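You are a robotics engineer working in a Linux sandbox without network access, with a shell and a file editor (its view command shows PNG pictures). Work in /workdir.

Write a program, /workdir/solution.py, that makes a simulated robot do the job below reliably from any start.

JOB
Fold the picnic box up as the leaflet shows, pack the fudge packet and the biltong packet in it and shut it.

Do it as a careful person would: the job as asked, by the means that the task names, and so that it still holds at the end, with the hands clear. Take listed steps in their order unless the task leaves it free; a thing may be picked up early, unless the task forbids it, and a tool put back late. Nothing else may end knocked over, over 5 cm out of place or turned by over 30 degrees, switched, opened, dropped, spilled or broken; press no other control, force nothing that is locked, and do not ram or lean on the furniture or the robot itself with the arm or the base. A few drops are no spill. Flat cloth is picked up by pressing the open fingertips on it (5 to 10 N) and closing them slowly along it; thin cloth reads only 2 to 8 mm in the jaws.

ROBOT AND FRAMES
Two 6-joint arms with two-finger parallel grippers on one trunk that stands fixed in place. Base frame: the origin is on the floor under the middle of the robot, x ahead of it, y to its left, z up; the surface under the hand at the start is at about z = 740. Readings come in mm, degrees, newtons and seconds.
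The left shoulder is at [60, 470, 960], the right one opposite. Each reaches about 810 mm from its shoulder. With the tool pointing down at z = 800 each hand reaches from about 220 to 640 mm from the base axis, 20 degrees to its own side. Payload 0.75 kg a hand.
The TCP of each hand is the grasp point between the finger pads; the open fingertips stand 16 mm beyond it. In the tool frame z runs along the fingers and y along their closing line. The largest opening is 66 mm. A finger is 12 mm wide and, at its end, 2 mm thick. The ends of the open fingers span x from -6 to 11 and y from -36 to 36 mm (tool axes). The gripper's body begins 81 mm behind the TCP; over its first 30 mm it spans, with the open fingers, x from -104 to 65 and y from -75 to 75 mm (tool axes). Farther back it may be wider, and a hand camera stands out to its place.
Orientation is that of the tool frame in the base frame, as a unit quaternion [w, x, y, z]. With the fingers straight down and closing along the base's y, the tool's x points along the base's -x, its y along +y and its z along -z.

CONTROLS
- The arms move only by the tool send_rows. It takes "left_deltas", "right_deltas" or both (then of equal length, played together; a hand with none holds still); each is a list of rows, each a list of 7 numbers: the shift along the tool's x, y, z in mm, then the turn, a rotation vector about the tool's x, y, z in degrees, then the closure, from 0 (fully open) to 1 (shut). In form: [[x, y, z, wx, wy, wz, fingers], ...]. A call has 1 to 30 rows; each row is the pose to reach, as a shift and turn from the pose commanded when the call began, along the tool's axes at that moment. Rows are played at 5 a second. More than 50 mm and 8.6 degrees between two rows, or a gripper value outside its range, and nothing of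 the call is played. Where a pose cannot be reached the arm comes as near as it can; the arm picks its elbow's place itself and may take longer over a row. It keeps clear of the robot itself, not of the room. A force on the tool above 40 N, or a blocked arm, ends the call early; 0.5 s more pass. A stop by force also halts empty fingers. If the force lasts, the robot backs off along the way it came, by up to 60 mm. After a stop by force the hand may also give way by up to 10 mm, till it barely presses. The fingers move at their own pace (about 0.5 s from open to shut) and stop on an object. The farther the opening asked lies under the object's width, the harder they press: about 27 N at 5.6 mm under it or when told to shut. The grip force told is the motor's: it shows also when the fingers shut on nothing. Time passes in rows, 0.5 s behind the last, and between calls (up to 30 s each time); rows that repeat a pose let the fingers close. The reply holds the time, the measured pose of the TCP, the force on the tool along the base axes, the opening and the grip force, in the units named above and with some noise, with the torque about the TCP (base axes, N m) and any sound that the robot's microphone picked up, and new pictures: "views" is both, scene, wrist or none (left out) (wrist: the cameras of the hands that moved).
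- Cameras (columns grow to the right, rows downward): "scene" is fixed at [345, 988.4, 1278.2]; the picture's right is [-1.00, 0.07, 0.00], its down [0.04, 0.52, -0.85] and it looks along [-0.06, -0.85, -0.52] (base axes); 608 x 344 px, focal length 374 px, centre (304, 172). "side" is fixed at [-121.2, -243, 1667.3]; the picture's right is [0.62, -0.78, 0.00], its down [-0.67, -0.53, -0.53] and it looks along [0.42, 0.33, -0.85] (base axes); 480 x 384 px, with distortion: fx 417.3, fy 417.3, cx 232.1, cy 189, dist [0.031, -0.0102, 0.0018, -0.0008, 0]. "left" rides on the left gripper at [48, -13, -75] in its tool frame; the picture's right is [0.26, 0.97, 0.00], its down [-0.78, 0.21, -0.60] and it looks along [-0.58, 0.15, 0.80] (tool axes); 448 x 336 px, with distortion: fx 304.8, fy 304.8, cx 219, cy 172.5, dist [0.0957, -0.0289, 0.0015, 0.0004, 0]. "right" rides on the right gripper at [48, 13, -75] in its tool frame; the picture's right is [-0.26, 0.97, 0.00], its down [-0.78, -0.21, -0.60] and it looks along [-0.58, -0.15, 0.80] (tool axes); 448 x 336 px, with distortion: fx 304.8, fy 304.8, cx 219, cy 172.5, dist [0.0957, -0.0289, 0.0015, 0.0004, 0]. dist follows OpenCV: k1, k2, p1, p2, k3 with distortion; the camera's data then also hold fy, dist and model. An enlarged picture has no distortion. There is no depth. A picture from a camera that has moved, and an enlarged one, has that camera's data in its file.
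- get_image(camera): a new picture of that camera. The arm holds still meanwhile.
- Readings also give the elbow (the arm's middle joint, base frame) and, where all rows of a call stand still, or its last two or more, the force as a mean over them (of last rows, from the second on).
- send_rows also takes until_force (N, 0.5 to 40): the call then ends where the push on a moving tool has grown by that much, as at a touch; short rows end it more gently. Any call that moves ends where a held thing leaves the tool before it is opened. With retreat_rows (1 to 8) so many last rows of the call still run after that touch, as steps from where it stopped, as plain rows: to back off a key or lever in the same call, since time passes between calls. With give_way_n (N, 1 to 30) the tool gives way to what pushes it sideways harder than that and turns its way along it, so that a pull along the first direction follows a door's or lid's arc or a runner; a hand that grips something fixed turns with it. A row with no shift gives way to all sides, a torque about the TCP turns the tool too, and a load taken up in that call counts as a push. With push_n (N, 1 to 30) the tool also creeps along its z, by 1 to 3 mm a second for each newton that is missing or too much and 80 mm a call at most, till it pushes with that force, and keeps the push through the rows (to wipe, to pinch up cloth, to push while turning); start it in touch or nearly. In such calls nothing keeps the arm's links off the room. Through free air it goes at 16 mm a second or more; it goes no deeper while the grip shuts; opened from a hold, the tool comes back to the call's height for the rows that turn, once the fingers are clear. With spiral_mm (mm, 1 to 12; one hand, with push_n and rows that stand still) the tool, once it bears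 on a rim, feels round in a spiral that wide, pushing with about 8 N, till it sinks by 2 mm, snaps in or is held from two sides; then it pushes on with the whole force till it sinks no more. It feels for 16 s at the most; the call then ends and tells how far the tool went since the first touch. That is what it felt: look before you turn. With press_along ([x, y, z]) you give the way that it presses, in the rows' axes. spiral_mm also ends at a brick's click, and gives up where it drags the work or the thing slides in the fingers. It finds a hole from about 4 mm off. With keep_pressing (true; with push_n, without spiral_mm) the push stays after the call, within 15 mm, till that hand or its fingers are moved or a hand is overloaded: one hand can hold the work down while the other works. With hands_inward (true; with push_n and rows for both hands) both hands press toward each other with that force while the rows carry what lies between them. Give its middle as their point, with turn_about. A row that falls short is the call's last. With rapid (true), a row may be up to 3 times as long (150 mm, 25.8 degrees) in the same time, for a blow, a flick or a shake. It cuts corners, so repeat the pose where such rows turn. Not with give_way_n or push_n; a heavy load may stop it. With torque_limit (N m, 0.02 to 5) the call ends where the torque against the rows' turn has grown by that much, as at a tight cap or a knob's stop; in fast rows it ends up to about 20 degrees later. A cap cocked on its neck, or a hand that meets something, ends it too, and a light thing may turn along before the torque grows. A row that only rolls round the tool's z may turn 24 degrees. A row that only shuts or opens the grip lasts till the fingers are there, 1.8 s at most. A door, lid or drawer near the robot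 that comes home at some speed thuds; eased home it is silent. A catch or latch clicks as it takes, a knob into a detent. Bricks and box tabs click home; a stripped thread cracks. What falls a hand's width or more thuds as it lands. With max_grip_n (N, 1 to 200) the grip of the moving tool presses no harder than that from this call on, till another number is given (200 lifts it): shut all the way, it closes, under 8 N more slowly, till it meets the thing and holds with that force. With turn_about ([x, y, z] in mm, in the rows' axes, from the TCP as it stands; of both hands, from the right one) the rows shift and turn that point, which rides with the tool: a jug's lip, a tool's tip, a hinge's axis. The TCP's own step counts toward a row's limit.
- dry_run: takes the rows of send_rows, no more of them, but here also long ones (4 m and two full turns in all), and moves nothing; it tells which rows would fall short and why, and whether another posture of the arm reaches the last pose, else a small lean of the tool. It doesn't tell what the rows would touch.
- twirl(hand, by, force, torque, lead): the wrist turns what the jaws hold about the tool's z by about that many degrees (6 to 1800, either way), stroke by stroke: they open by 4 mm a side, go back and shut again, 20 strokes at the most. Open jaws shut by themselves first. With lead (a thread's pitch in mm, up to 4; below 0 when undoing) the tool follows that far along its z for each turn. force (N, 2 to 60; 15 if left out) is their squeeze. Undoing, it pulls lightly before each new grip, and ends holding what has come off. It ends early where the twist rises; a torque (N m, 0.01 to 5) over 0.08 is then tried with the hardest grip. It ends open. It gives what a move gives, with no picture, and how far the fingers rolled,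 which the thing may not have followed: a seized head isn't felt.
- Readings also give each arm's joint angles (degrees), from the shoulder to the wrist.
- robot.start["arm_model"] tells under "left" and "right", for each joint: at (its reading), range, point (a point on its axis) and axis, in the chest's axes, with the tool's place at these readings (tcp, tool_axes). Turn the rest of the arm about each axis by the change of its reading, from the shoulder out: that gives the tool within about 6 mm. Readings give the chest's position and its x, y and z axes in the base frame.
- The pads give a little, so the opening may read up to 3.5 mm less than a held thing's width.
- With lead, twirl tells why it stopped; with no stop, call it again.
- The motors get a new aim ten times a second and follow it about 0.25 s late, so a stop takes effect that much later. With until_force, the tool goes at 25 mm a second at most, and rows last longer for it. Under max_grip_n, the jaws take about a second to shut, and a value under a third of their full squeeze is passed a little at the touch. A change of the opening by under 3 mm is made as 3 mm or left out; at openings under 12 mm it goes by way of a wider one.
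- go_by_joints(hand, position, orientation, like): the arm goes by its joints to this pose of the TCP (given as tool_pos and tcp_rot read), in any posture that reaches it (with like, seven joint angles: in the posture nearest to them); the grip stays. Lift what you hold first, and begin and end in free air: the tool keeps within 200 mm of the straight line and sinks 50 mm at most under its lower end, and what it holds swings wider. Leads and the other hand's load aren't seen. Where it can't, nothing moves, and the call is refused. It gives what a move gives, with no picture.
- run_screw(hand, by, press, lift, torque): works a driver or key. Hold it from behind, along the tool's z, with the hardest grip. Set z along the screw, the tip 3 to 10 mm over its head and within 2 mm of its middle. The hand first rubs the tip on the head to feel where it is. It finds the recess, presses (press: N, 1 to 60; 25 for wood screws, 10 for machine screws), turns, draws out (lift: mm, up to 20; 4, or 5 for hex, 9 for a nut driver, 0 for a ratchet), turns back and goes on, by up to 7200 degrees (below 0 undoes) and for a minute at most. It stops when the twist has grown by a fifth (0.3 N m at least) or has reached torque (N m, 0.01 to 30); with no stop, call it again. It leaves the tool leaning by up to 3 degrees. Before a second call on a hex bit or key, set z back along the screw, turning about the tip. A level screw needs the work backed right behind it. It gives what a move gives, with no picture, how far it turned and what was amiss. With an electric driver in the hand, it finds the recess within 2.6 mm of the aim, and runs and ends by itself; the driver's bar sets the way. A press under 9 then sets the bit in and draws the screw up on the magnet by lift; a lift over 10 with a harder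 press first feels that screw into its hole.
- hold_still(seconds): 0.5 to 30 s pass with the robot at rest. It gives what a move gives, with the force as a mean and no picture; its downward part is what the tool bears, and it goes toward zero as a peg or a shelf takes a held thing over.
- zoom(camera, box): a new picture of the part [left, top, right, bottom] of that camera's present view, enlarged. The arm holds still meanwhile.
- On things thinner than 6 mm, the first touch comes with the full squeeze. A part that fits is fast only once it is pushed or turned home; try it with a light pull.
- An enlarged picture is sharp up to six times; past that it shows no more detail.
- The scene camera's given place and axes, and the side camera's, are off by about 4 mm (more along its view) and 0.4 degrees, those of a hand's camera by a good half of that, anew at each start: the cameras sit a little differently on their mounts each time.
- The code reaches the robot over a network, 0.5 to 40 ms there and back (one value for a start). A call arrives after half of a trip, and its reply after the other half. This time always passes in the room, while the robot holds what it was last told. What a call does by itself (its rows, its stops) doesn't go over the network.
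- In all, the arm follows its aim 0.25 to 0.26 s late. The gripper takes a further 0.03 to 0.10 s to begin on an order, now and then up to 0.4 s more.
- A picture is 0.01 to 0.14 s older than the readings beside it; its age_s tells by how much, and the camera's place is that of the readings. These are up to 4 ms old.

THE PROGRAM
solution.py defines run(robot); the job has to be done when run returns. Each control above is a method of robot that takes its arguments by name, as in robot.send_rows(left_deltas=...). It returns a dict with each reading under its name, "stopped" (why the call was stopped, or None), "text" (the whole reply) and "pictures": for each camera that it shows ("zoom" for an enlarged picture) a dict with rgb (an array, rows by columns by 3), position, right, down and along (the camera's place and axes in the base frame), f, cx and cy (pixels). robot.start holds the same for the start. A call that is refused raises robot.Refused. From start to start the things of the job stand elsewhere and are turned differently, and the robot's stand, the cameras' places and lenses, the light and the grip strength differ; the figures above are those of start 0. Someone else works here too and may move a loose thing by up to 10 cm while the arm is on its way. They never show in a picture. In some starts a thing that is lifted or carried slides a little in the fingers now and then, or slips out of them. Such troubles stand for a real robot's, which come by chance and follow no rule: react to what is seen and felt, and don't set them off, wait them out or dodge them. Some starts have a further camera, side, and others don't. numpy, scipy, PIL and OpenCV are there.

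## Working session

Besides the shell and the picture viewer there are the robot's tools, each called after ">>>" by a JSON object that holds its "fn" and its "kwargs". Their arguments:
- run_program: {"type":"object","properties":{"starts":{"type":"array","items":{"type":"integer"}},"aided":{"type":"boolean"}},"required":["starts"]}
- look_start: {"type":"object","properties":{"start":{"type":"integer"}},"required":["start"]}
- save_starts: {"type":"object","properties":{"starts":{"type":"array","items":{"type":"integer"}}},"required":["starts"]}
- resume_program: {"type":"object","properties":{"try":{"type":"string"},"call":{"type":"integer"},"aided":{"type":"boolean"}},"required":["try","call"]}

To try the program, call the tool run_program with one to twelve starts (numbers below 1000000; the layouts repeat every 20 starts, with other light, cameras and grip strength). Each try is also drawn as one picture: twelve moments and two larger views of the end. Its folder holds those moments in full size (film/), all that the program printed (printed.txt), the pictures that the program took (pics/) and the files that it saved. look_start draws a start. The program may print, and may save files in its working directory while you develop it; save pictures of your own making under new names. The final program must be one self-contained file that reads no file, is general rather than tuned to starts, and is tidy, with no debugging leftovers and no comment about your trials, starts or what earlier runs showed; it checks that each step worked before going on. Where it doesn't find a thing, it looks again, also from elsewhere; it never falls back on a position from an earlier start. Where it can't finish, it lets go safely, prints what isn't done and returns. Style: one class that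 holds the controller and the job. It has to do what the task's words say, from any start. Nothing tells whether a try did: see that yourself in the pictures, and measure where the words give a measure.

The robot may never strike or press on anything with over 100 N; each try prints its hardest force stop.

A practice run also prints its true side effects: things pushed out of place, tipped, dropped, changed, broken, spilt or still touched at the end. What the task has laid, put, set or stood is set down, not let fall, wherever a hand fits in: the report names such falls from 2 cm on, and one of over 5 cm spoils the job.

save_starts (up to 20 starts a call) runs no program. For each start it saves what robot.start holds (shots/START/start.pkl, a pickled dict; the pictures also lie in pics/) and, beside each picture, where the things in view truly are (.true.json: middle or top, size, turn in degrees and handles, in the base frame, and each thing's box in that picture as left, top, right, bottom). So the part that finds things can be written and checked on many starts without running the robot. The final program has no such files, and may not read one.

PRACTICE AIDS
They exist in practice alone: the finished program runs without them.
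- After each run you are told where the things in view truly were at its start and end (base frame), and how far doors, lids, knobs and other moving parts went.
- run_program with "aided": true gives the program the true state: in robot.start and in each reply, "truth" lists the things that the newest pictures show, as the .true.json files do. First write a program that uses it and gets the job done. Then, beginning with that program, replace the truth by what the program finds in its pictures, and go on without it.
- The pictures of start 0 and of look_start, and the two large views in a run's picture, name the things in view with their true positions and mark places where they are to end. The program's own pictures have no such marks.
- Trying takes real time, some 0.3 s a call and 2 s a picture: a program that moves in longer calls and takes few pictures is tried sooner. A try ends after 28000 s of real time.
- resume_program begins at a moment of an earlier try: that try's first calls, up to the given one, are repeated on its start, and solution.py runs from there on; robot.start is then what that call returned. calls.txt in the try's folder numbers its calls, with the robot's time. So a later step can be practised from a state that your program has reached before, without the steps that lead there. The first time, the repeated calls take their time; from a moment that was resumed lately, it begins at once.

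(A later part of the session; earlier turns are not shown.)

```bash
cd /workdir; cat dev/st4.py dev/st5.py; for e in 26 28 32 34; do echo "--- $e"; cat dev/e$e.py; done; cat dev/states.py
```

```text
class X(X):
    def chain(s,b,l,along,out=0,u=0):
        # point on the lid: along from its crease, out from its middle plane
        t=b+l; return s.W(u,91.7+53*cd(b)+along*cd(t)+out*sd(t),1.4+53*sd(b)+along*sd(t)-out*cd(t))
    def dirn(s,t): return s.S.Q@A(0,cd(t),sd(t))
    def tool(s,el): return s.S.Q@Rx(el-90)@DOWN
    def back(s,held=False,fold=130):
        L,R=s.L,s.R; Q=s.S.Q; n=Q@A(0,1,0); Z=A(0,0,1); lk=lambda t:s.look(t,(0,200,90),600)
        if not held: s.hold(R,0,58,Rx(33)@DOWN,18)
        P=lambda b,r:arcp(s.W(0,144.7,1.4),n,b,r)[0]
        rest=lambda:s.ang('back wall')*1.24+s.ang('lid')+s.ang('lid flap')*.2
        r0=s.lift(L,P,n,216.8,1,rest,top=42,need=1.6,H=4,roll=15)[0]
        o=TIP(25); T=s.tool; s.go(L,[(P(0,229)+Z*3,T(62)),(P(0,217-.45*217*sd(r0))+Z*2,None,None,-1.5*n)],o,8)
        s.go(L,[(P(b,r),T(a),None,Z3) for b,r,a in ((r0+3,208,55),(14,204,48),(24,198,42),(36,190,38))],o,14); lk('scooped')
        s.T.go(L,s.track(L,[(P(36,190),g,Z3) for g in (38,26,14,4,0,0,0)],T(38),1)); lk('gripped'); s.tips(L)
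        def pose(b,l,f,F=0): return (s.chain(b,l,173.4)+s.dirn(b+l+f)*16,T(b+l+f),None,s.dirn(b+l)*F)
        s.go(L,[pose(0,37,0),pose(10,32,0,4),pose(25,22,0,5),pose(45,10,0,4),pose(70,4,0,3),pose(90,0,0,2)],TIP(),22); s.wait(1); lk('back up')
        s.go(L,[pose(60,5,35),pose(35,8,75),pose(12,5,fold-25),pose(8,4,fold)],TIP(),25); s.wait(2); lk('flap')
        s.go(L,[pose(20,6,95),pose(33,10,66)],TIP(),25); s.T.go(L,L.stay(.5)*2); s.go(L,[(pose(33,10,66)[0]+s.dirn(109)*55,)],TIP()); lk('rest')
    def wing(s,k,top=170,t=3,H=6):
        name='right lid wing' if k>0 else 'left lid wing'; L=s.L; Q=s.S.Q; n=Q@A(k,0,0); sign=-k; Ln=44.5
        P=lambda b,r:arcp(s.W(82.2*k,245,1.4),n,b,r)[0]; N=lambda b:-n*sd(b)+A(0,0,cd(b)); at=s.S.inv(P(0,0)); lk=lambda t:s.look(t,at,300)
        r,o,Rh=s.lift(L,P,n,Ln,sign,lambda:s.ang(name),G=50 if k>0 else 63,roll=4 if k>0 else 2,H=H); s.stroke(L,P,n,Ln,o,r,60)
        s.T.go(L,s.track(L,[(P(b,Ln-r),g,-H*n) for g,b,r,H in ((50,72,8,5),(42,85,11,4),(34,100,11,4),(26,112,11,4))]+[(P(b,Ln-10),g,F*N(b)) for b,g,F in ((122,20,4.5),(133,14,5),(143,14,6),(153,14,7),(163,14,8),(170,14,10)) if b<=top],Rh,sign))
        s.wait(t); lk(f'over {top}'); s.tips(L)
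        s.T.go(L,s.track(L,[(P(b,Ln-10),g,F*N(b)) for b,g,F in ((155,14,5),(138,14,2),(120,26,1),(105,34,0),(90,38,0),(75,40,0))],Rh,sign))
        p=L.at(TIP(sign*20)); s.go(L,[(A(p[0],p[1],830),)],TIP(sign*20)); lk(name)
    def flatten(s,v=200):
        R=s.R; Q=s.S.Q; t=TIP(); b,l=s.ang('back wall'),s.ang('lid'); Rh=Q@Rx(35)@Rz(-90)@DOWN; a=v-144.7
        s.hop(R,s.chain(b,l,a,-22),Rh,1,t,880); s.go(R,[(s.chain(b*f,l*f,a,-1.4),) for f in np.linspace(1,0,6)]+[(None,None,None,(0,0,-18))],t,12); s.look('held',(0,150,40),500)
    def away(s,a,z=880):
        k=1 if a.h=='left' else -1; s.free(a,z); s.T.go(a,a.joint(s.W(0,470 if k>0 else -200,z-740),Rx(-k*25)@DOWN,None,TIP()))
    def slide(s,x,y,yaw=0):
        R=s.R; p=A(0,-88,24); U=lambda Q:Q@Rx(6)@DOWN
        s.hop(R,s.W(*p),U(s.S.Q),1-36/66,TIP()); s.T.go(R,R.stay(1)*3)
        s.go(R,[(A(x,y,740)+Rz(yaw)@p,U(Rz(yaw)))],TIP(),14,3); s.T.settle(R); s.T.go(R,R.stay(.5)*2); s.free(R,840); s.look('slid',(0,50,40),600)
    def close(s,al=24,l0=48):
        L,R=s.L,s.R; Q=s.S.Q; T=s.tool; t=TIP(); lk=lambda t:s.look(t,(0,30,90),560); v=Q@A(0,1,0)
        s.hop(R,s.W(0,-106,30),T(135),1,t,850); s.go(R,[(s.W(0,-94.5,30),)],t,6)
        s.hop(L,s.W(0,345,42),T(30),1,t,850); s.go(L,[(s.W(0,290,42),)],t); lk('under')
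        s.go(L,[(s.chain(b,l,a,2.5),T(e)) for b,l,a,e in ((30,8,160,25),(45,12,140,20),(62,15,105,20),(80,15,60,22),(90,12,25,25))],t,22); lk('up')
        s.go(L,[(s.chain(91,l,a,2.5),T(e),None,-v*F) for l,a,e,F in ((15,l0,28,1),(30,l0,32,1.5),(45,l0,40,2),(56,l0,46,2),(90-al,l0,52,1))],t,8); lk('ajar')
        p=lambda f,z:s.W(0,91.7-f,54.4+z)
        s.go(R,[(p(215,-20),),(p(215,26),T(145)),(p(185,28),),(p(166,26),)],t,12); lk('tucked')
        s.T.run(L=L.line([(s.chain(90,83,l0,2),T(56))],t,2.6),R=R.line([(p(167,13),)],t,2.2)); lk('in')
        s.go(R,[(p(200,16),),(p(200,70),),(p(140,70),T(120))],t,16); lk('free')
        s.go(R,[(p(140,20),),(p(140,-1),None,None,(0,0,-3))],t,8); lk('pressed')
        s.free(L,880); s.free(R,880); s.wait(3); lk('shut')
class X(X):
    def flatten(s,v=205,u=0,F=Z3):
        R=s.R; Q=s.S.Q; t=TIP(); b,l=s.ang('back wall'),s.ang('lid'); Rh=Q@Rx(35)@Rz(-90)@DOWN; a=v-144.7
        s.hop(R,s.chain(b,l,a,-22,u),Rh,1,t,880); s.go(R,[(s.chain(b*f,l*f,a,-1.4,u),) for f in np.linspace(1,0,6)]+[(None,None,None,A(0,0,-20)+F)],t,12); s.look('held',(0,150,40),500)
    def wing(s,k,top=170,t=3,H=5,v=245):
        name='right lid wing' if k>0 else 'left lid wing'; L=s.L; Q=s.S.Q; n=Q@A(k,0,0); sign=-k; Ln=44.5
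        s.go(s.R,[(None,None,None,A(0,0,-20)+H*.45*n)],TIP())
        P=lambda b,r:arcp(s.W(82.2*k,v,1.4),n,b,r)[0]; N=lambda b:-n*sd(b)+A(0,0,cd(b)); at=s.S.inv(P(0,0)); lk=lambda t:s.look(t,at,300)
        r,o,Rh=s.lift(L,P,n,Ln,sign,lambda:s.ang(name),G=50 if k>0 else 58,roll=4,H=H); s.stroke(L,P,n,Ln,o,r,60,H)
        s.T.go(L,s.track(L,[(P(b,Ln-r),g,-H*n) for g,b,r,H in ((50,72,6,4),(42,85,8,3),(34,100,8,3),(26,112,8,3))]+[(P(b,Ln-9),g,F*N(b)) for b,g,F in ((122,20,3.5),(133,14,4),(143,14,5),(153,14,6),(163,14,7),(170,14,9)) if b<=top],Rh,sign))
        s.wait(t); lk(f'over {top}'); s.tips(L)
        s.T.go(L,s.track(L,[(P(b,Ln-10),g,F*N(b)) for b,g,F in ((155,14,4),(138,14,2),(120,26,1),(105,34,0),(90,38,0),(75,40,0))],Rh,sign))
        p=L.at(TIP(sign*20)); s.go(L,[(A(p[0],p[1],830),)],TIP(sign*20)); lk(name)
    def pack(s,name,u,tilt=25):
        R=s.R; t=s.c.truth[name]; c=A(*t['centre']); c[2]=740; w=45 if 'fudge' in name else 50; yaw=(t['yaw']-90+90)%180-90
        U=lambda Q:Q@Rx(tilt)@Rz(-90)@DOWN; Q0=Rz(yaw); t=TIP(); Z=A(0,0,1); o=A(2.5,0,8)
        s.hop(R,c+Z*50,U(Q0),0,o,840); s.T.settle(R); s.go(R,[(c+Z*12,)],o,10); s.T.go(R,R.stay(1)*7,max_grip_n=5.5); s.tips(R); s.look('grip',s.S.inv(c),300)
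        s.go(R,[(c+Z*22,),(c+Z*25,)],o,5); s.tips(R); s.go(R,[(s.W(u,-175,25),U(s.S.Q)),(s.W(u,-170,80),),(s.W(u,-3,80),)],o,25,6); s.T.settle(R); s.look('over',(0,0,40),400)
        s.go(R,[(s.W(u,-3,25),),(s.W(u,-3,14),)],o,8); s.T.go(R,R.stay(1-(w+10)/66)*3); s.go(R,[(s.W(u,-3,100),)],o,15,max_grip_n=200); s.look('packed',(0,0,40),400)
        t=s.c.truth[name]; print(name,s.S.inv(A(*t['centre'])),t['yaw'],t['tilt'])
    def close(s,al=24,l0=48):
        L,R=s.L,s.R; Q=s.S.Q; T=s.tool; t=TIP(); lk=lambda t:s.look(t,(0,30,90),560); v=Q@A(0,1,0); Z=A(0,0,1)
        s.hop(R,s.W(0,-106,30),T(135),1,t,850); s.go(R,[(s.W(0,-94.5,30),)],t,6)
        b,l=s.ang('back wall'),s.ang('lid'); E=s.S.inv(s.chain(b,l,173.4,1.4)); z=max(3,E[2]-45); d=min(.42*(E[2]-z),20)
        s.hop(L,s.W(0,E[1]+30,z),T(48),1,t,870); s.go(L,[(s.W(0,E[1]-d,z),)],t,10); lk('under')
        s.go(L,[(s.chain(b,l,173.4-d-4,2.5),T(42))]+[(s.chain(b,l,a,2.5),T(e)) for b,l,a,e in ((max(b+8,28),l+2,150,30),(45,12,135,20),(62,15,105,20),(80,15,60,22),(90,12,25,25))],t,22); lk('up')
        s.go(L,[(s.chain(91,l,a,2.5),T(e),None,-v*F) for l,a,e,F in ((15,l0,28,1),(30,l0,32,1.5),(45,l0,40,2),(56,l0,46,2),(90-al,l0,52,1))],t,8); lk('ajar')
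        p=lambda f,z:s.W(0,91.7-f,54.4+z)
        s.go(R,[(p(215,-20),),(p(215,26),T(145)),(p(185,28),),(p(166,26),)],t,12); lk('tucked')
        s.T.run(L=L.line([(s.chain(90,83,l0,2),T(56))],t,2.6),R=R.line([(p(167,13),)],t,2.2)); lk('in')
        s.go(R,[(p(200,16),),(p(200,70),),(p(140,70),T(120))],t,16); lk('free')
        s.go(R,[(p(140,20),),(p(140,-1),None,None,(0,0,-3))],t,8); lk('pressed')
        s.free(L,880); s.free(R,880); s.wait(3); lk('shut')
    def span(s,a,pts,F=Z3):
        # pts: (+y tip, -y tip) as (forward of the lid's crease, z)
        out=[]
        for (f1,z1),(f0,z0) in pts:
            out.append((s.W(0,91.7-f1,z1),min(66,math.hypot(f0-f1,z1-z0)),F,s.tool(90+math.degrees(math.atan2(z1-z0,f0-f1)))))
        return s.track(a,out,None,1)
    def lidup(s):
        L,R=s.L,s.R; Q=s.S.Q; T=s.tool; t=TIP(); lk=lambda t:s.look(t,(0,30,90),560); v=Q@A(0,1,0); Z=A(0,0,1)
        s.hop(R,s.W(0,-108,30),T(135),1,t,850); s.go(R,[(s.W(0,-95,30),)],t,6)
        b,l=s.ang('back wall'),s.ang('lid'); E=s.S.inv(s.chain(b,l,173.4,1.4)); z=max(3,E[2]-45); d=min(.42*(E[2]-z),20)
        s.hop(L,s.W(0,E[1]+30,z),T(48),1,t,870); s.go(L,[(s.W(0,E[1]-d,z),)],t,10); lk('under')
        s.go(L,[(s.chain(b,l,173.4-d-4,2.5),T(42))]+[(s.chain(b,l,a,2.5),T(e)) for b,l,a,e in ((max(b+8,28),l+2,150,30),(45,10,130,20),(62,12,95,20),(76,14,60,24),(84,16,46,28))],t,20); lk('up')
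        s.T.go(L,s.track(L,[(s.chain(b,l,44,2),g,-F*v,T(e)) for b,l,g,e,F in ((86,18,14,30,1),(88,20,28,30,1),(89,23,42,30,1.5),(90,26,54,30,1.5),(90,30,63,31,2),(91,35,63,31,2),(91,40,63,31,2),(91,45,63,31,2),(91,50,62,34,2),(91,55,62,37,2),(91,59,61,39,2),(91,62,61,41,2))],None,-1)); lk('ajar'); s.tips(L)
        s.go(L,[(None,None,None,Z3)])
    def tuck(s):
        L,R=s.L,s.R; Q=s.S.Q; T=s.tool; t=TIP(); lk=lambda t:s.look(t,(0,30,90),560); v=Q@A(0,1,0); Z=A(0,0,1)
        s.go(R,[(s.W(0,-135,34),),(s.W(0,-145,110),T(120))],t); lk('off')
        B=lambda al,r=135:A(r*cd(al)-1.4*sd(al),54.4+r*sd(al)+1.4*cd(al)); P=lambda al,g,e,r=135:(B(al,r),B(al,r)+g*A(cd(e),-sd(e)))
        Fl=lambda al,f,d:A(173.4*cd(al)+d*cd(f-al)+1.4*sd(f-al),54.4+173.4*sd(al)-d*sd(f-al)+1.4*cd(f-al))
        s.go(R,[(s.W(0,91.7-150,190),T(95),0),(s.W(0,91.7-B(46,142)[0],B(46,142)[1]),T(85))],TIP(33))
        s.T.go(R,s.span(R,[(B(a,142),Fl(a,40,31)) for a in (42,38,35,32,30,29,29)])); lk('on lid'); s.go(L,[(None,None,None,-2*v)])
        s.T.go(R,s.span(R,[(B(b,r),Fl(a,f,d)) for b,r,a,f,d in ((29,142,29,48,31),(29,142,28.5,58,31),(29,141,28,68,31),(29,140,27.5,78,31),(28.5,138,27,88,31),(28,136,26,98,32),(27.5,134,25,107,33),(27,132,24,115,34),(26,132,23,123,35),(25,132,22,127,35))])); lk('pinched'); s.tips(R)
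        s.T.go(R,s.span(R,[(B(a,132),q) for a,q in ((22,(152,79)),(18,(154,72)),(15,(156,66)),(13,(158,63)),(11,(161,62)),(9,(165,61)))])); lk('in'); s.tips(R); s.go(L,[(None,None,None,Z3)])
        s.T.go(R,s.span(R,[(B(a,132),q) for a,q in ((8,(172,63)),(7,(180,64)),(6,(188,64)),(4,(195,63)),(2,(196,60)))])+s.span(R,[P(0,64,0,132)]*3,-3*Z)); lk('pressed'); s.tips(R)
        p=L.at(t); s.go(L,[(p+v*40+Z*40,),(p+v*80+Z*120,)],t); s.free(R,880); s.wait(3); lk('shut')
    def stroke(s,a,P,n,Ln,o,r,top,H=6):
        Z=A(0,0,1); e=P(r,Ln); h=min(e[2]-740,9); z=e[2]-740-h; out=P(0,Ln+8)
        if r>6: H=min(H,5)
        s.go(a,[(out+Z*(z+3),),(out+Z*z,None,None,(0,0,-3 if z<.5 else 0))],o,5)
        V=2 if z<.5 else 0; s.go(a,[(e-Z*h,None,None,-H*n*.5-V*Z),(None,None,None,-H*n-V*Z),(None,None,None,-H*n)],o,3,dF=3); g0=s.c.r[a.h+"_grasp_force"]
        s.go(a,[(P(b,Ln)-Z*h,None,None,-np.interp(b,(22,40),(H,min(H,5)))*n) for b in np.linspace(r+3,top,int((top-r)/6)+1)],o)
        print(f'   stroke from {r} to {top}: off {s.off(a,o,n):.1f} gf {g0} {s.c.r[a.h+"_grasp_force"]} tip',s.S.inv(a.at(o)))
--- 26
def main(c,robot):
    x=X(c,CALS[12]); L,R=x.L,x.R
    x.drag(372,95,3,[(L,0,120,Rx(-15)@DOWN),(R,0,-125,Rx(25)@DOWN)]); x.aside(L)
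    x.side(1); x.side(-1); x.ears(); x.front2(); x.aside(R); x.free(L); x.look('end')
--- 28
def main(c,robot):
    x=X(c,CALS[12]); L,R=x.L,x.R; x.look('start')
    x.drag(340,85,3,[(L,0,125,Rx(-15)@DOWN),(R,0,-125,Rx(25)@DOWN)]); x.aside(R)
    x.front2(); x.aside(R); x.free(L); x.look('end')
--- 32
def main(c,robot):
    x=X(c,CALS[12]); L,R=x.L,x.R
    if globals().get('LOCAL'): VIEW.update(az=175,el=25)
    x.away(L); x.back(); x.away(L,980); x.free(R,850); x.look('step 7',(0,200,90),600); x.look('packets',(0,-300,0),400)
    x.pack('biltong packet',30); x.pack('fudge packet',-32)
    x.slide(378,-85); x.flatten(); x.wing(1); x.wing(-1); x.away(L); x.away(R); x.look('rest',(0,200,90),600); x.lidup(); x.tuck()
--- 34
def main(c,robot):
    x=X(c,CALS[12]); L,R=x.L,x.R
    x.wing(-1,H=9); x.away(L); x.away(R); x.look('rest',(0,200,90),600); x.lidup(); x.tuck(); x.look('end',(0,0,40),330); x.look('end',(0,0,40),330,'side'); x.wait(20); x.look('later',(0,0,40),330)
EARS={'right side':86,'left side':86,'right back ear':95,'left back ear':95,'right front ear':95,'left front ear':95}
S1={'right side':86,'right back ear':-11,'right front ear':-11}
E79=dict(EARS,**{'right side':78,'left side':79})
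E82=dict(EARS,**{'right side':84,'left side':84,'right front ear':80,'left front ear':80})
def FS0(side,ear,wt,iw=0): return dict(EARS,**{'right side':side,'left side':side,'right front ear':ear,'left front ear':ear,'wall top':wt,'inner wall':iw})
def FS1(side,ear): return dict(ang=FS0(side,ear,0),rest={'right side':side-3.2,'left side':side-3.2,'right front ear':ear-3,'left front ear':ear-3})
def FS1(side,ear,sc=78.5): return dict(ang=FS0(side,ear,0),rest={'right side':sc,'left side':sc,'right front ear':ear-7,'left front ear':ear-7})

def TRAY(packed=True,**rest):
    a={'right side':91.3,'left side':91.3,'right back ear':102,'left back ear':96,'right front ear':90,'left front ear':90,'front wall':90,'wall top':90,'inner wall':90}
    r={'right side':90,'left side':90,'right back ear':95,'left back ear':90,'front wall':50,'wall top':48,'inner wall':55}
    for k,v in rest.items(): a[k.replace('_',' ')]=v; r[k.replace('_',' ')]=max(v-7,0)
    return dict(ang=a,rest=r,locked=True,packed=packed,mu_f=.9,mu_c=.9,grip=22)

def TRAY2(**k):
    d=TRAY(**k); d['ang']['lid']=30; d['rest']['lid']=16; return d
```

```bash
cd /workdir; cat dev/sim.py; cat dev/loc dev/mk dev/rs dev/show
```

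```text
# local replica of robot + box, for design only
import mujoco, numpy as np, math, cv2, json, os
_G={}
for _f in ('lib','kin','vis'): exec(open(f'/workdir/dev/{_f}.py').read(),_G)
A,rv,lg,Rx,Ry,Rz,DOWN,R2q,fk,ik,SH,SG,PAN,TH,LIM,H=[_G[k] for k in 'A rv lg Rx Ry Rz DOWN R2q fk ik SH SG PAN TH LIM H'.split()]
KP=A(60,265,227,60,45,10.4); FR=A(.3,.68,.3,.1,.2,.3)*math.pi/180*KP; DAMP=A(7,24,20,6.8,6.3,1.2); ARM=A(.1,.395,.383,.14,.02,.05)
CREASE={'right side':176,'left side':176,'right back ear':48,'left back ear':48,'right front ear':48,'left front ear':48,'front wall':176,'wall top':168,'inner wall':167,
        'back wall':173,'lid':164,'right lid wing':160,'left lid wing':160,'lid flap':155}
def s3(v,k=1e-3): return ' '.join(f'{x*k:.6g}' for x in np.ravel(v))
def layout(start):
    T={}
    for c in ('scene','side','left','right'):
        f=f'/workdir/shots/{start}/pics/000_{c}.true.json'
        if os.path.exists(f):
            d=json.load(open(f))
            for t in (d if isinstance(d,list) else d['things']): T[t['name']]=t
    return T
class Refused(Exception): pass
class Sim:
    Refused=Refused
    def __init__(s,start=12,box=None,k=.0019,share=.45,mu_f=1.,mu_t=.35,mu_c=.5,ang=None,err=None,seed=0,pk=.08,dt=.002,rest=None,bonus=.15,grip=27,locked=False,packed=False):
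        T=layout(start); s.rng=np.random.default_rng(seed); s.share=share; s.bonus=bonus; s.err=err or {h:np.zeros(9) for h in H}
        b=T['picnic box']; bx,by,yaw=box or (*b['centre'][:2],b['yaw'])
        lx=next((t['centre'][0] for n,t in T.items() if 'leaflet' in n),674); s.lx=lx
        meshes=[]; act=[]; eq=[]; W=[]
        def finger(sg):
            P=[(x,y*sg,z) for z,x0,x1,y1 in ((16,-2.5,7.5,2),(6,-5.5,10.5,4),(-39,-18,23,18),(-75,-20,25,28)) for x in (x0,x1) for y in (0,y1)]
            return P
        for sg in (1,-1): meshes.append(f'<mesh name="f{sg}" vertex="{s3(finger(sg))}"/>')
        for h in H:
            ax=('0 0 1','0 1 0','0 1 0','0 0 1','0 1 0','0 0 1'); pos=(SH[h]+s.err[h][6:9],(0,0,0),(60,0,300),(0,0,200),(0,0,100),(0,0,70))
            x=''; c=2 if h=='left' else 4; col=f'contype="{c}" conaffinity="{7-c}" rgba=".25 .25 .3 1"'
            geo=('',f'<geom name="{h} upper" type="capsule" fromto="0 0 0 0 0 .3" size=".035" {col}/>',f'<geom name="{h} fore" type="capsule" fromto="0 0 0 0 0 .2" size=".032" {col}/>',
                 f'<geom name="{h} fore2" type="box" pos="0 0 .06" size=".022 .04 .055" {col}/>',f'<geom name="{h} wrist" type="box" pos="0 0 .03" size=".03 .035 .04" {col}/>','')
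            for i in range(6):
                x+=f'<body name="{h}{i}" pos="{s3(pos[i])}" gravcomp="1"><inertial pos="0 0 .05" mass="{(.8,.8,.35,.35,.15,.5)[i]}" diaginertia=".002 .002 .001"/><joint name="{h}{i}" axis="{ax[i]}" damping="{DAMP[i]}" armature="{ARM[i]}" frictionloss="{FR[i]}" solreffriction=".005 1" solimpfriction=".99 .999 .001"/>'+geo[i]
                act.append(f'<position joint="{h}{i}" kp="{KP[i]}"/>')
            x+=f'<body name="{h}" pos="0 0 .13" gravcomp="1"><geom name="{h} rail" type="box" pos="{s3((2.5,0,-96))}" size="{s3((25,75,15))}" mass=".01" {col}/><geom name="{h} mount" type="box" pos="{s3((-62,0,-128))}" size="{s3((42,24,24))}" mass=".01" {col}/><geom name="{h} cam" type="box" pos="{s3((52,-13 if h=="left" else 13,-84))}" size="{s3((13,10,13))}" mass=".01" {col}/>'
            for sg in (1,-1):
                x+=f'<body name="{h}f{sg}" gravcomp="1"><joint name="{h}f{sg}" type="slide" axis="0 {sg} 0" armature=".25" damping="40"/><geom name="{h} finger{sg}" type="mesh" mesh="f{sg}" mass=".05" priority="2" friction="{mu_f} .005 .0001" {col.replace(".25 .25 .3",".35 .35 .5" if sg>0 else ".5 .3 .3")}/></body>'
            act.append(f'<position joint="{h}f1" kp="19200" forcerange="-54 54"/>'); eq.append(f'<joint joint1="{h}f1" joint2="{h}f-1" solref=".004 1" solimp=".99 .999 .001"/>')
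            W.append(x+'</body>'*7)
        def panel(n,o0):
            par,p,a,poly=PAN[n]; o=A(*p,0); poly=np.array(poly,float)
            if n=='inner wall': poly=poly[[0,9,10,11]]
            if n=='base': poly[:2,1]=-83
            V=[(u-o[0],v-o[1],z) for u,v in poly for z in (-TH/2,TH/2)]; meshes.append(f'<mesh name="{n}" vertex="{s3(V)}"/>')
            col='.8 .6 .35' if n in('base','lid','wall top') else '.85 .5 .3' if 'ear' in n or 'wing' in n else '.75 .65 .3' if 'side' in n or 'flap' in n or 'inner' in n else '.7 .55 .4'
            g=f'<geom name="{n}" type="mesh" mesh="{n}" density="180" friction="{mu_c} .005 .0001" rgba="{col} 1"/>'
            def extra(nm,P):
                meshes.append(f'<mesh name="{nm}" vertex="{s3([(u-o[0],v-o[1],z) for u,v in P for z in (-TH/2,TH/2)])}"/>')
                return f'<geom name="{nm}" type="mesh" mesh="{nm}" density="180" friction="{mu_c} .005 .0001" rgba="{col} 1"/>'
            rect=lambda a,b,c,d:[(a,c),(b,c),(b,d),(a,d)]
            if n=='inner wall':
                for j in (1,5): g+=extra(f'tab{j}',np.array(PAN[n][3],float)[j:j+4])
            if n=='base':
                for j,r in enumerate(((-86.5,86.5,-91.5,-87.5),(-86.5,-67,-87.5,-83),(-29,29,-87.5,-83),(67,86.5,-87.5,-83))): g+=extra(f'base{j}',rect(*r))
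            kids=''.join(panel(m,o) for m in PAN if PAN[m][0]==n)
            if par is None: return f'<body name="base" pos="{s3((bx,by,741.4))}" quat="{s3(R2q(Rz(yaw)),1)}"><freejoint name="base"/>{g}{kids}</body>'
            kk=k*CREASE[n]/176*180/math.pi
            return f'<body name="{n}" pos="{s3(o-o0)}"><joint name="{n}" axis="{a[0]} {a[1]} 0" stiffness="{kk*5.5}" damping="{kk*.03}" armature="4e-5" range="-3 3.002" solreflimit=".005 1"/>{g}{kids}</body>'
        W.append(panel('base',A(0,0,0)))
        for n,col in (('fudge packet','.9 .8 .1'),('biltong packet','.7 .1 .1')):
            t=T.get(n) or {'centre':[300 if 'fudge' in n else 420,-300,751],'yaw':0,'size':[110,45,22] if 'fudge' in n else [120,50,22]}
            if packed: t=dict(t,centre=A(bx,by,754)+Rz(yaw)@A(-32 if 'fudge' in n else 30,3,0),yaw=yaw+90)
            W.append(f'<body name="{n}" pos="{s3(t["centre"])}" quat="{s3(R2q(Rz(t["yaw"])),1)}"><freejoint name="{n}"/><geom name="{n}" type="box" size="{s3(t["size"],5e-4)}" mass="{.125 if "fudge" in n else .07}" friction=".5 .005 .0001" rgba="{col} 1"/></body>')
        meshes.append('<mesh name="l1" vertex="%s"/><mesh name="l2" vertex="%s"/>'%(s3([(x,y,z) for x,z in((-96,0),(96,0),(-5,265)) for y in(-210,210)]),s3([(x,y,z) for x,z in((-96,0),(96,0),(5,265),(-96,3)) for y in(-210,210)])))
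        xml=f'''<mujoco><compiler angle="radian"/><option timestep="{dt}" integrator="implicitfast" cone="elliptic" impratio="10"><flag multiccd="enable"/></option>
<default><geom solref=".005 1" solimp=".97 .995 .001" condim="3" contype="1" conaffinity="7"/></default><asset>{"".join(meshes)}</asset><worldbody>
<geom name="table" type="plane" pos=".5 0 .74" size=".4 .8 .02" priority="1" friction="{mu_t} .005 .0001" rgba=".4 .6 .45 1"/>
<geom name="shelf" type="box" pos="0 0 .8115" size=".158 .6 .0215" rgba=".15 .15 .15 1" group="3"/>
<geom name="leaflet1" type="mesh" mesh="l1" pos="{s3((lx,330,740))}" rgba=".9 .9 .85 1" group="3"/><geom name="leaflet2" type="mesh" mesh="l2" pos="{s3((lx,-126,740))}" rgba=".9 .9 .85 1" group="3"/>
{"".join(W)}</worldbody><equality>{"".join(eq)}{"".join(f'<joint name="lock{i}" joint1="{n}" polycoef="1.5708 0 0 0 0" active="false"/>' for i,n in enumerate(("front wall","wall top","inner wall")))}</equality><actuator>{"".join(act)}</actuator></mujoco>'''
        s.m=m=mujoco.MjModel.from_xml_string(xml); s.d=d=mujoco.MjData(m)
        s.qa={h:[m.joint(f'{h}{i}').qposadr[0] for i in range(6)] for h in H}; s.fa={h:[m.joint(f'{h}f{g}').qposadr[0] for g in (1,-1)] for h in H}
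        s.names=list(CREASE); s.ca=np.array([m.joint(n).qposadr[0] for n in s.names]); s.acc=np.zeros(14); s.cmd={}; s.gcmd={h:0. for h in H}; s.gnow=dict(s.gcmd); s.grip=grip; s.maxgrip={h:grip for h in H}
        for i,h in enumerate(H):
            s.cmd[h]=(A(455,334,1013) if h=='left' else A(338,-99,974),DOWN); q=np.radians(ik(h,*s.cmd[h])); d.qpos[s.qa[h]]=q+np.radians(s.err[h][:6]); d.ctrl[7*i:7*i+6]=d.qpos[s.qa[h]]; d.qpos[s.fa[h]]=.033; d.ctrl[7*i+6]=.033
        for n,a in (ang or {}).items():
            j=s.names.index(n); d.qpos[s.ca[j]]=m.qpos_spring[s.ca[j]]=math.radians(a); s.acc[j]=abs(a)
        for n,a in (rest or {}).items():
            j=s.names.index(n); m.qpos_spring[s.ca[j]]=math.radians(a); s.acc[j]=abs(a)
        s.cj=np.array([m.joint(n).id for n in s.names]); s.k0=m.jnt_stiffness[s.cj].copy(); s.ref=np.degrees(m.qpos_spring[s.ca]); s.qf=np.degrees(d.qpos[s.ca])-np.clip(np.degrees(d.qpos[s.ca])-s.ref,-7,7)*-1/5.5; s.locked=False; s.hits={}; s.film=[]; s.amax=np.zeros(14); s.peak=0; s.calls=0; s.cams={}; s.watch=None
        if locked: d.eq_active[2:5]=1
        s.advance(.3); s.start=s.reply(); s.start['pictures']={}
    def qread(s,h): return np.degrees(s.d.qpos[s.qa[h]])-s.err[h][:6]
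    def wrench(s,h):
        i=H.index(h); J=fk(h,s.qread(h),True)[2].copy(); J[:3]/=1000
        return -np.linalg.lstsq(J.T,s.d.actuator_force[7*i:7*i+6]-DAMP*s.d.qvel[[s.m.joint(f'{h}{j}').dofadr[0] for j in range(6)]],rcond=1e-4)[0]
    def advance(s,T):
        m,d=s.m,s.d
        for _ in range(round(T/.02)):
            for i,h in enumerate(H):
                s.gnow[h]+=np.clip(s.gcmd[h]-s.gnow[h],-.04,.04); d.ctrl[7*i+6]=.033*(1-s.gnow[h])-(.0028 if s.gnow[h]>.999 else 0)*0
                m.actuator_forcerange[7*i+6]=(-2*s.maxgrip[h],54)
            if _ or d.time>0: mujoco.mj_step(m,d,round(.02/m.opt.timestep))
            a=np.degrees(d.qpos[s.ca]); r=s.ref; b=np.abs(a); t=np.maximum(0,b-14)*s.share; t=np.clip(np.sign(a)*np.maximum(t,np.abs(r)*(r*a>0)+(np.maximum(0,b-14)*(s.share+s.bonus)-np.abs(r))*.02/4),-28.6,95)
            r=np.where((a>0)&(t>np.maximum(r,0)),t,np.where((a<0)&(t<np.minimum(r,0)),t,r)); r=np.where(r>0,np.minimum(r,np.maximum(a+31,0)),r)
            s.ref=r; s.amax=np.maximum(s.amax,a); s.acc=np.maximum(s.acc,np.abs(a)); kk=1/5.5+4.5/5.5*np.exp(-np.maximum(0,s.acc-15)/12); s.qf=np.clip(s.qf,a-7/5.5,a+7/5.5); m.jnt_stiffness[s.cj]=s.k0*(kk+1); m.qpos_spring[s.ca]=np.radians((kk*r+s.qf)/(kk+1))
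            if 0 and not s.locked and abs(a[6]+a[7]+a[8]-270)<2.5 and abs(a[6]-90)<3 and abs(a[7]-90)<20: s.locked=True; d.eq_active[2:5]=1
            if round(d.time/.02)%5==0 and d.time>0: s.contacts()
    def contacts(s):
        m,d=s.m,s.d; f=np.zeros(6); tot={}
        for i in range(d.ncon):
            a,b=sorted(m.geom(g).name for g in d.contact.geom[i])
            mujoco.mj_contactForce(m,d,i,f); tot[a,b]=tot.get((a,b),0)+f[0]
        for k,v in tot.items():
            if v>.05: s.hits[k]=max(s.hits.get(k,0),round(v,1))
        s.now=tot
        if not hasattr(s,'pairs'):
            nm=[m.geom(i).name for i in range(m.ngeom)]; Lg=[i for i,n in enumerate(nm) if n.startswith('left ') and n not in CREASE]; Rg=[i for i,n in enumerate(nm) if n.startswith('right ') and n not in CREASE]
            fx=[i for i,n in enumerate(nm) if n in('shelf','leaflet1','leaflet2')]; card=[i for i,n in enumerate(nm) if n in CREASE or n in('base','table')]
            s.pairs=np.array([(a,b) for a in Lg for b in Rg]+[(a,b) for a in Lg+Rg for b in fx]+[(a,b) for a in Lg+Rg for b in card if 'finger' not in nm[a]]); s.near={}; s.nm=nm; s.tag=''
        a,b=s.pairs.T; rb=np.where(m.geom_rbound>0,m.geom_rbound,9)
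        for a,b in s.pairs[np.linalg.norm(d.geom_xpos[a]-d.geom_xpos[b],axis=1)<rb[a]+rb[b]+.012]:
            x=mujoco.mj_geomDistance(m,d,a,b,.012,None)*1000; k=s.nm[a]+'|'+s.nm[b]
            if x<11.9 and x!=0 and x<s.near.get(k,(99,))[0]: s.near[k]=(round(x),s.calls)
    def ang(s): return dict(zip(s.names,np.degrees(s.d.qpos[s.ca]).round(1).tolist()))
    def rests(s): return dict(zip(s.names,s.ref.round(1).tolist()))
    def truth(s):
        d=s.d; out=[]
        for n in ('base','fudge packet','biltong packet'):
            R=d.body(n).xmat.reshape(3,3)
            out.append({'name':'picnic box' if n=='base' else n,'centre':(d.body(n).xpos*1000).round(1).tolist(),'yaw':round(math.degrees(math.atan2(R[1,0],R[0,0])),1),'tilt':round(math.degrees(math.acos(min(1,R[2,2])))),'R':R.copy()})
        for n,a in s.ang().items(): out.append({'name':'picnic box '+n,'now':a,'pivot':(d.body(n).xpos*1000).round(1).tolist()})
        return out
    def reply(s,stopped=None):
        r={'time':round(s.d.time,2),'stopped':stopped,'text':'','pictures':{},'truth':s.truth()}; s.calls+=1
        for i,h in enumerate(H):
            q=s.qread(h); p,R=fk(h,q); w=s.wrench(h)
            r.update({h+'_tool_pos':p.round(1).tolist(),h+'_tcp_rot':R2q(R),h+'_force':w[:3].round(1).tolist(),h+'_ft_torque':w[3:].round(2).tolist(),
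                      h+'_finger_gap':round(max(0,s.d.qpos[s.fa[h]].sum()*1000),1),h+'_grasp_force':round(max(0,-s.d.actuator_force[7*i+6]/2),1)})
        return r
    def hold_still(s,seconds): s.advance(seconds); return s.reply()
    def get_image(s,camera): s.calls+=1; return {'pictures':{camera:None},'truth':s.truth(),'time':round(s.d.time,2)}
    def zoom(s,camera,box): return s.get_image('zoom')
    def send_rows(s,left_deltas=None,right_deltas=None,views=None,max_grip_n=None):
        rows={h:np.array(r,float) for h,r in zip(H,(left_deltas,right_deltas)) if r is not None}; n=len(next(iter(rows.values()))); P={}
        if n>30: raise Refused('rows')
        for h,r in rows.items():
            if max_grip_n: s.maxgrip[h]=min(s.grip,max_grip_n)
            p0,R0=s.cmd[h]; P[h]=[(p0,R0,s.gcmd[h])]+[(p0+R0@x[:3],R0@rv(x[3:6]),x[6]) for x in r]
            for a,b in zip(P[h],P[h][1:]):
                if np.linalg.norm(a[0]-b[0])>50 or np.linalg.norm(lg(a[1].T@b[1]))>8.6 or not 0<=b[2]<=1: raise Refused(f'row too long {h} {b[0]-a[0]} {lg(a[1].T@b[1])}')
        stop=None
        for k in range(n):
            for f in (.5,1):
                for h in P:
                    a,b=P[h][k],P[h][k+1]; s.cmd[h]=(a[0]+(b[0]-a[0])*f,a[1]@rv(lg(a[1].T@b[1])*f)); s.gcmd[h]=b[2]; q=ik(h,*s.cmd[h]); i=H.index(h)
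                    if q is None: raise Refused('unreachable')
                    old=np.degrees(s.d.ctrl[7*i:7*i+6])-s.err[h][:6]
                    alt=q*A(1,1,1,1,-1,1)+A(0,0,0,180,0,180); q,alt=[(x+180)%360-180 for x in (q,alt)]
                    if np.abs(alt-old).sum()<np.abs(q-old).sum(): q=alt
                    if np.abs(q-old).max()>40 or (q<LIM[:,0]-1).any() or (q>LIM[:,1]+1).any(): raise Refused(f'joint jump/limit {h} {q} {old}')
                    s.d.ctrl[7*i:7*i+6]=np.radians(q+s.err[h][:6])
                s.advance(.1)
                F=max(np.linalg.norm(s.wrench(h)[:3]) for h in H); s.peak=max(s.peak,F)
                if F>52: stop=f'force {F:.0f}'; break
            if s.watch: s.watch()
            if stop: break
        if stop:
            for h in P: s.cmd[h]=fk(h,s.qread(h)); i=H.index(h); s.d.ctrl[7*i:7*i+6]=s.d.qpos[s.qa[h]]
        s.advance(.5); return s.reply(stop)
    def render(s,at,az=200,el=30,width=400,size=(400,300),allg=False,tag=''):
        w,h=size; D=1.2; al=-(Rz(az)@A(math.cos(math.radians(el)),0,math.sin(math.radians(el)))); ri=np.cross(al,A(0,0,1)); ri/=np.linalg.norm(ri); dn=np.cross(al,ri)
        f=w*D/(width/1000); X,Y=np.meshgrid((np.arange(w)-w/2)/f,(np.arange(h)-h/2)/f); V=(al+X[...,None]*ri+Y[...,None]*dn).reshape(-1,3); V/=np.linalg.norm(V,axis=1)[:,None]
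        gid=np.zeros(w*h,np.int32); dist=np.zeros(w*h); N=np.zeros(w*h*3)
        mujoco.mj_multiRay(s.m,s.d,np.asarray(at)/1000-al*D,V.ravel(),np.array([1,1,1,allg,0,0],np.uint8),1,-1,gid,dist,N,w*h,10)
        N=N.reshape(-1,3); L=A(.3,.5,.8); img=s.m.geom_rgba[gid,:3]*(.62+.25*(N@L)+.25*np.abs(N@al))[:,None]; img[gid<0]=1
        img=(img.reshape(h,w,3).clip(0,1)*255).astype(np.uint8); g=gid.reshape(h,w); img[1:,1:][(g[1:,1:]!=g[:-1,1:])|(g[1:,1:]!=g[1:,:-1])]//=2
        cv2.putText(img,tag,(3,14),0,.45,(0,0,160),1,cv2.LINE_AA); return img
    def snap(s,tag='',at=None,**kw): s.film.append(s.render(s.d.body('base').xpos*1000+A(0,0,50) if at is None else at,tag=tag,**kw))
    def save(s,cols=4,f='/workdir/dev/m.png'):
        if not s.film: return
        F=s.film+[np.zeros_like(s.film[0])]*(-len(s.film)%cols)
        cv2.imwrite(f,np.vstack([np.hstack(F[i:i+cols]) for i in range(0,len(F),cols)])[...,::-1])
#!/usr/bin/env python3
# loc 'Sim args' files... : run main() on the local replica
import sys,time,traceback; sys.path.insert(0,'/workdir/dev')
from sim import *
exec(open("/workdir/dev/states.py").read())
for f in ('lib','kin','vis','arm'): exec(open(f'/workdir/dev/{f}.py').read())
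t0=time.time(); rb=eval(f'Sim({sys.argv[1]})'); c=Ctl(rb); LOCAL=True; VIEW=dict(az=100,el=20)
for k in range(20): CALS[k]={h:[0]*9 for h in H}
Ctl.zoom_at=lambda s,cam,P,w:(s.note(rb.get_image('x')),rb.snap(str(len(s.log)-1),at=P,width=w,**VIEW))
for f in sys.argv[2:]: exec(open(f).read())
try: main(c,rb)
except Exception: traceback.print_exc(limit=-3)
finally:
    print(f'{time.time()-t0:.1f}s real, {rb.d.time:.0f}s sim, peak {rb.peak:.0f}',{'|'.join(k):float(v) for k,v in rb.hits.items() if any(w in k[0]+k[1] for w in ('rail','mount','cam','wrist','fore','upper','shelf','leaflet')) or ('finger' in k[0] and 'finger' in k[1] and k[0][0]!=k[1][0]) or ('packet' in k[0]+k[1] and 'table' not in k)}); print('near',getattr(rb,'near',0)); rb.save()
#!/bin/bash
cd /workdir; cat dev/lib.py dev/kin.py dev/vis.py "$@" dev/tail.py > solution.py; python3 -m py_compile solution.py; date
#!/usr/bin/env python3
# rs RUN CALL files... : build solution.py for a resume from that call
import sys,pickle,subprocess
run,call=sys.argv[1],int(sys.argv[2])
L=pickle.load(open(f'/workdir/runs/{run}/log.pkl','rb'))
off=L[0].get('call0',0); i=call-off
k=max(j for j in range(i+1) if 'cmd' in L[j])
truth={}
for r in L[:i+1]:
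    for t in r.get('truth',[]) or []: truth[t['name'].replace('picnic box ','')]=dict(t,t=r.get('time'))
cams={n:{k:(v.tolist() if hasattr(v,'tolist') else v) for k,v in p.items() if k!='rgb'}|{'shape':p['rgb'].shape if 'rgb' in p else p['shape']} for n,p in L[0]['cams'].items()} if 'cams' in L[0] else {n:{k:(v.tolist() if hasattr(v,'tolist') else v) for k,v in p.items() if k!='rgb'}|{'shape':p['rgb'].shape} for n,p in L[0]['pictures'].items()}
st={'call':call,'cmd':{h:[x.tolist() for x in v] for h,v in L[k]['cmd'].items()},'two':L[k].get('two'),'g':L[k].get('g'),'truth':truth,'cams':cams,
    'r':{a:b for a,b in L[k].items() if a not in('pictures','truth','cmd','text','two','cams','arm_model')}}
open('/workdir/dev/_st.py','w').write('RESUME='+repr(st).replace('array(','np.array(')+'\n')
subprocess.run(['/workdir/dev/mk','dev/_st.py',*sys.argv[3:]])
#!/bin/bash
# show [cols] [scale] [first] : output and montage of the newest run
cd /workdir; rm -f dev/m.png; D=$(ls -d runs/* | tail -1); cat $D/out.txt; F=$(ls $D/pics/*.png | grep -v /000_ | tail -n +${3:-1}); [ -n "$F" ] && python3 dev/mont.py dev/m.png ${1:-3} ${2:-0.7} $F; date
```

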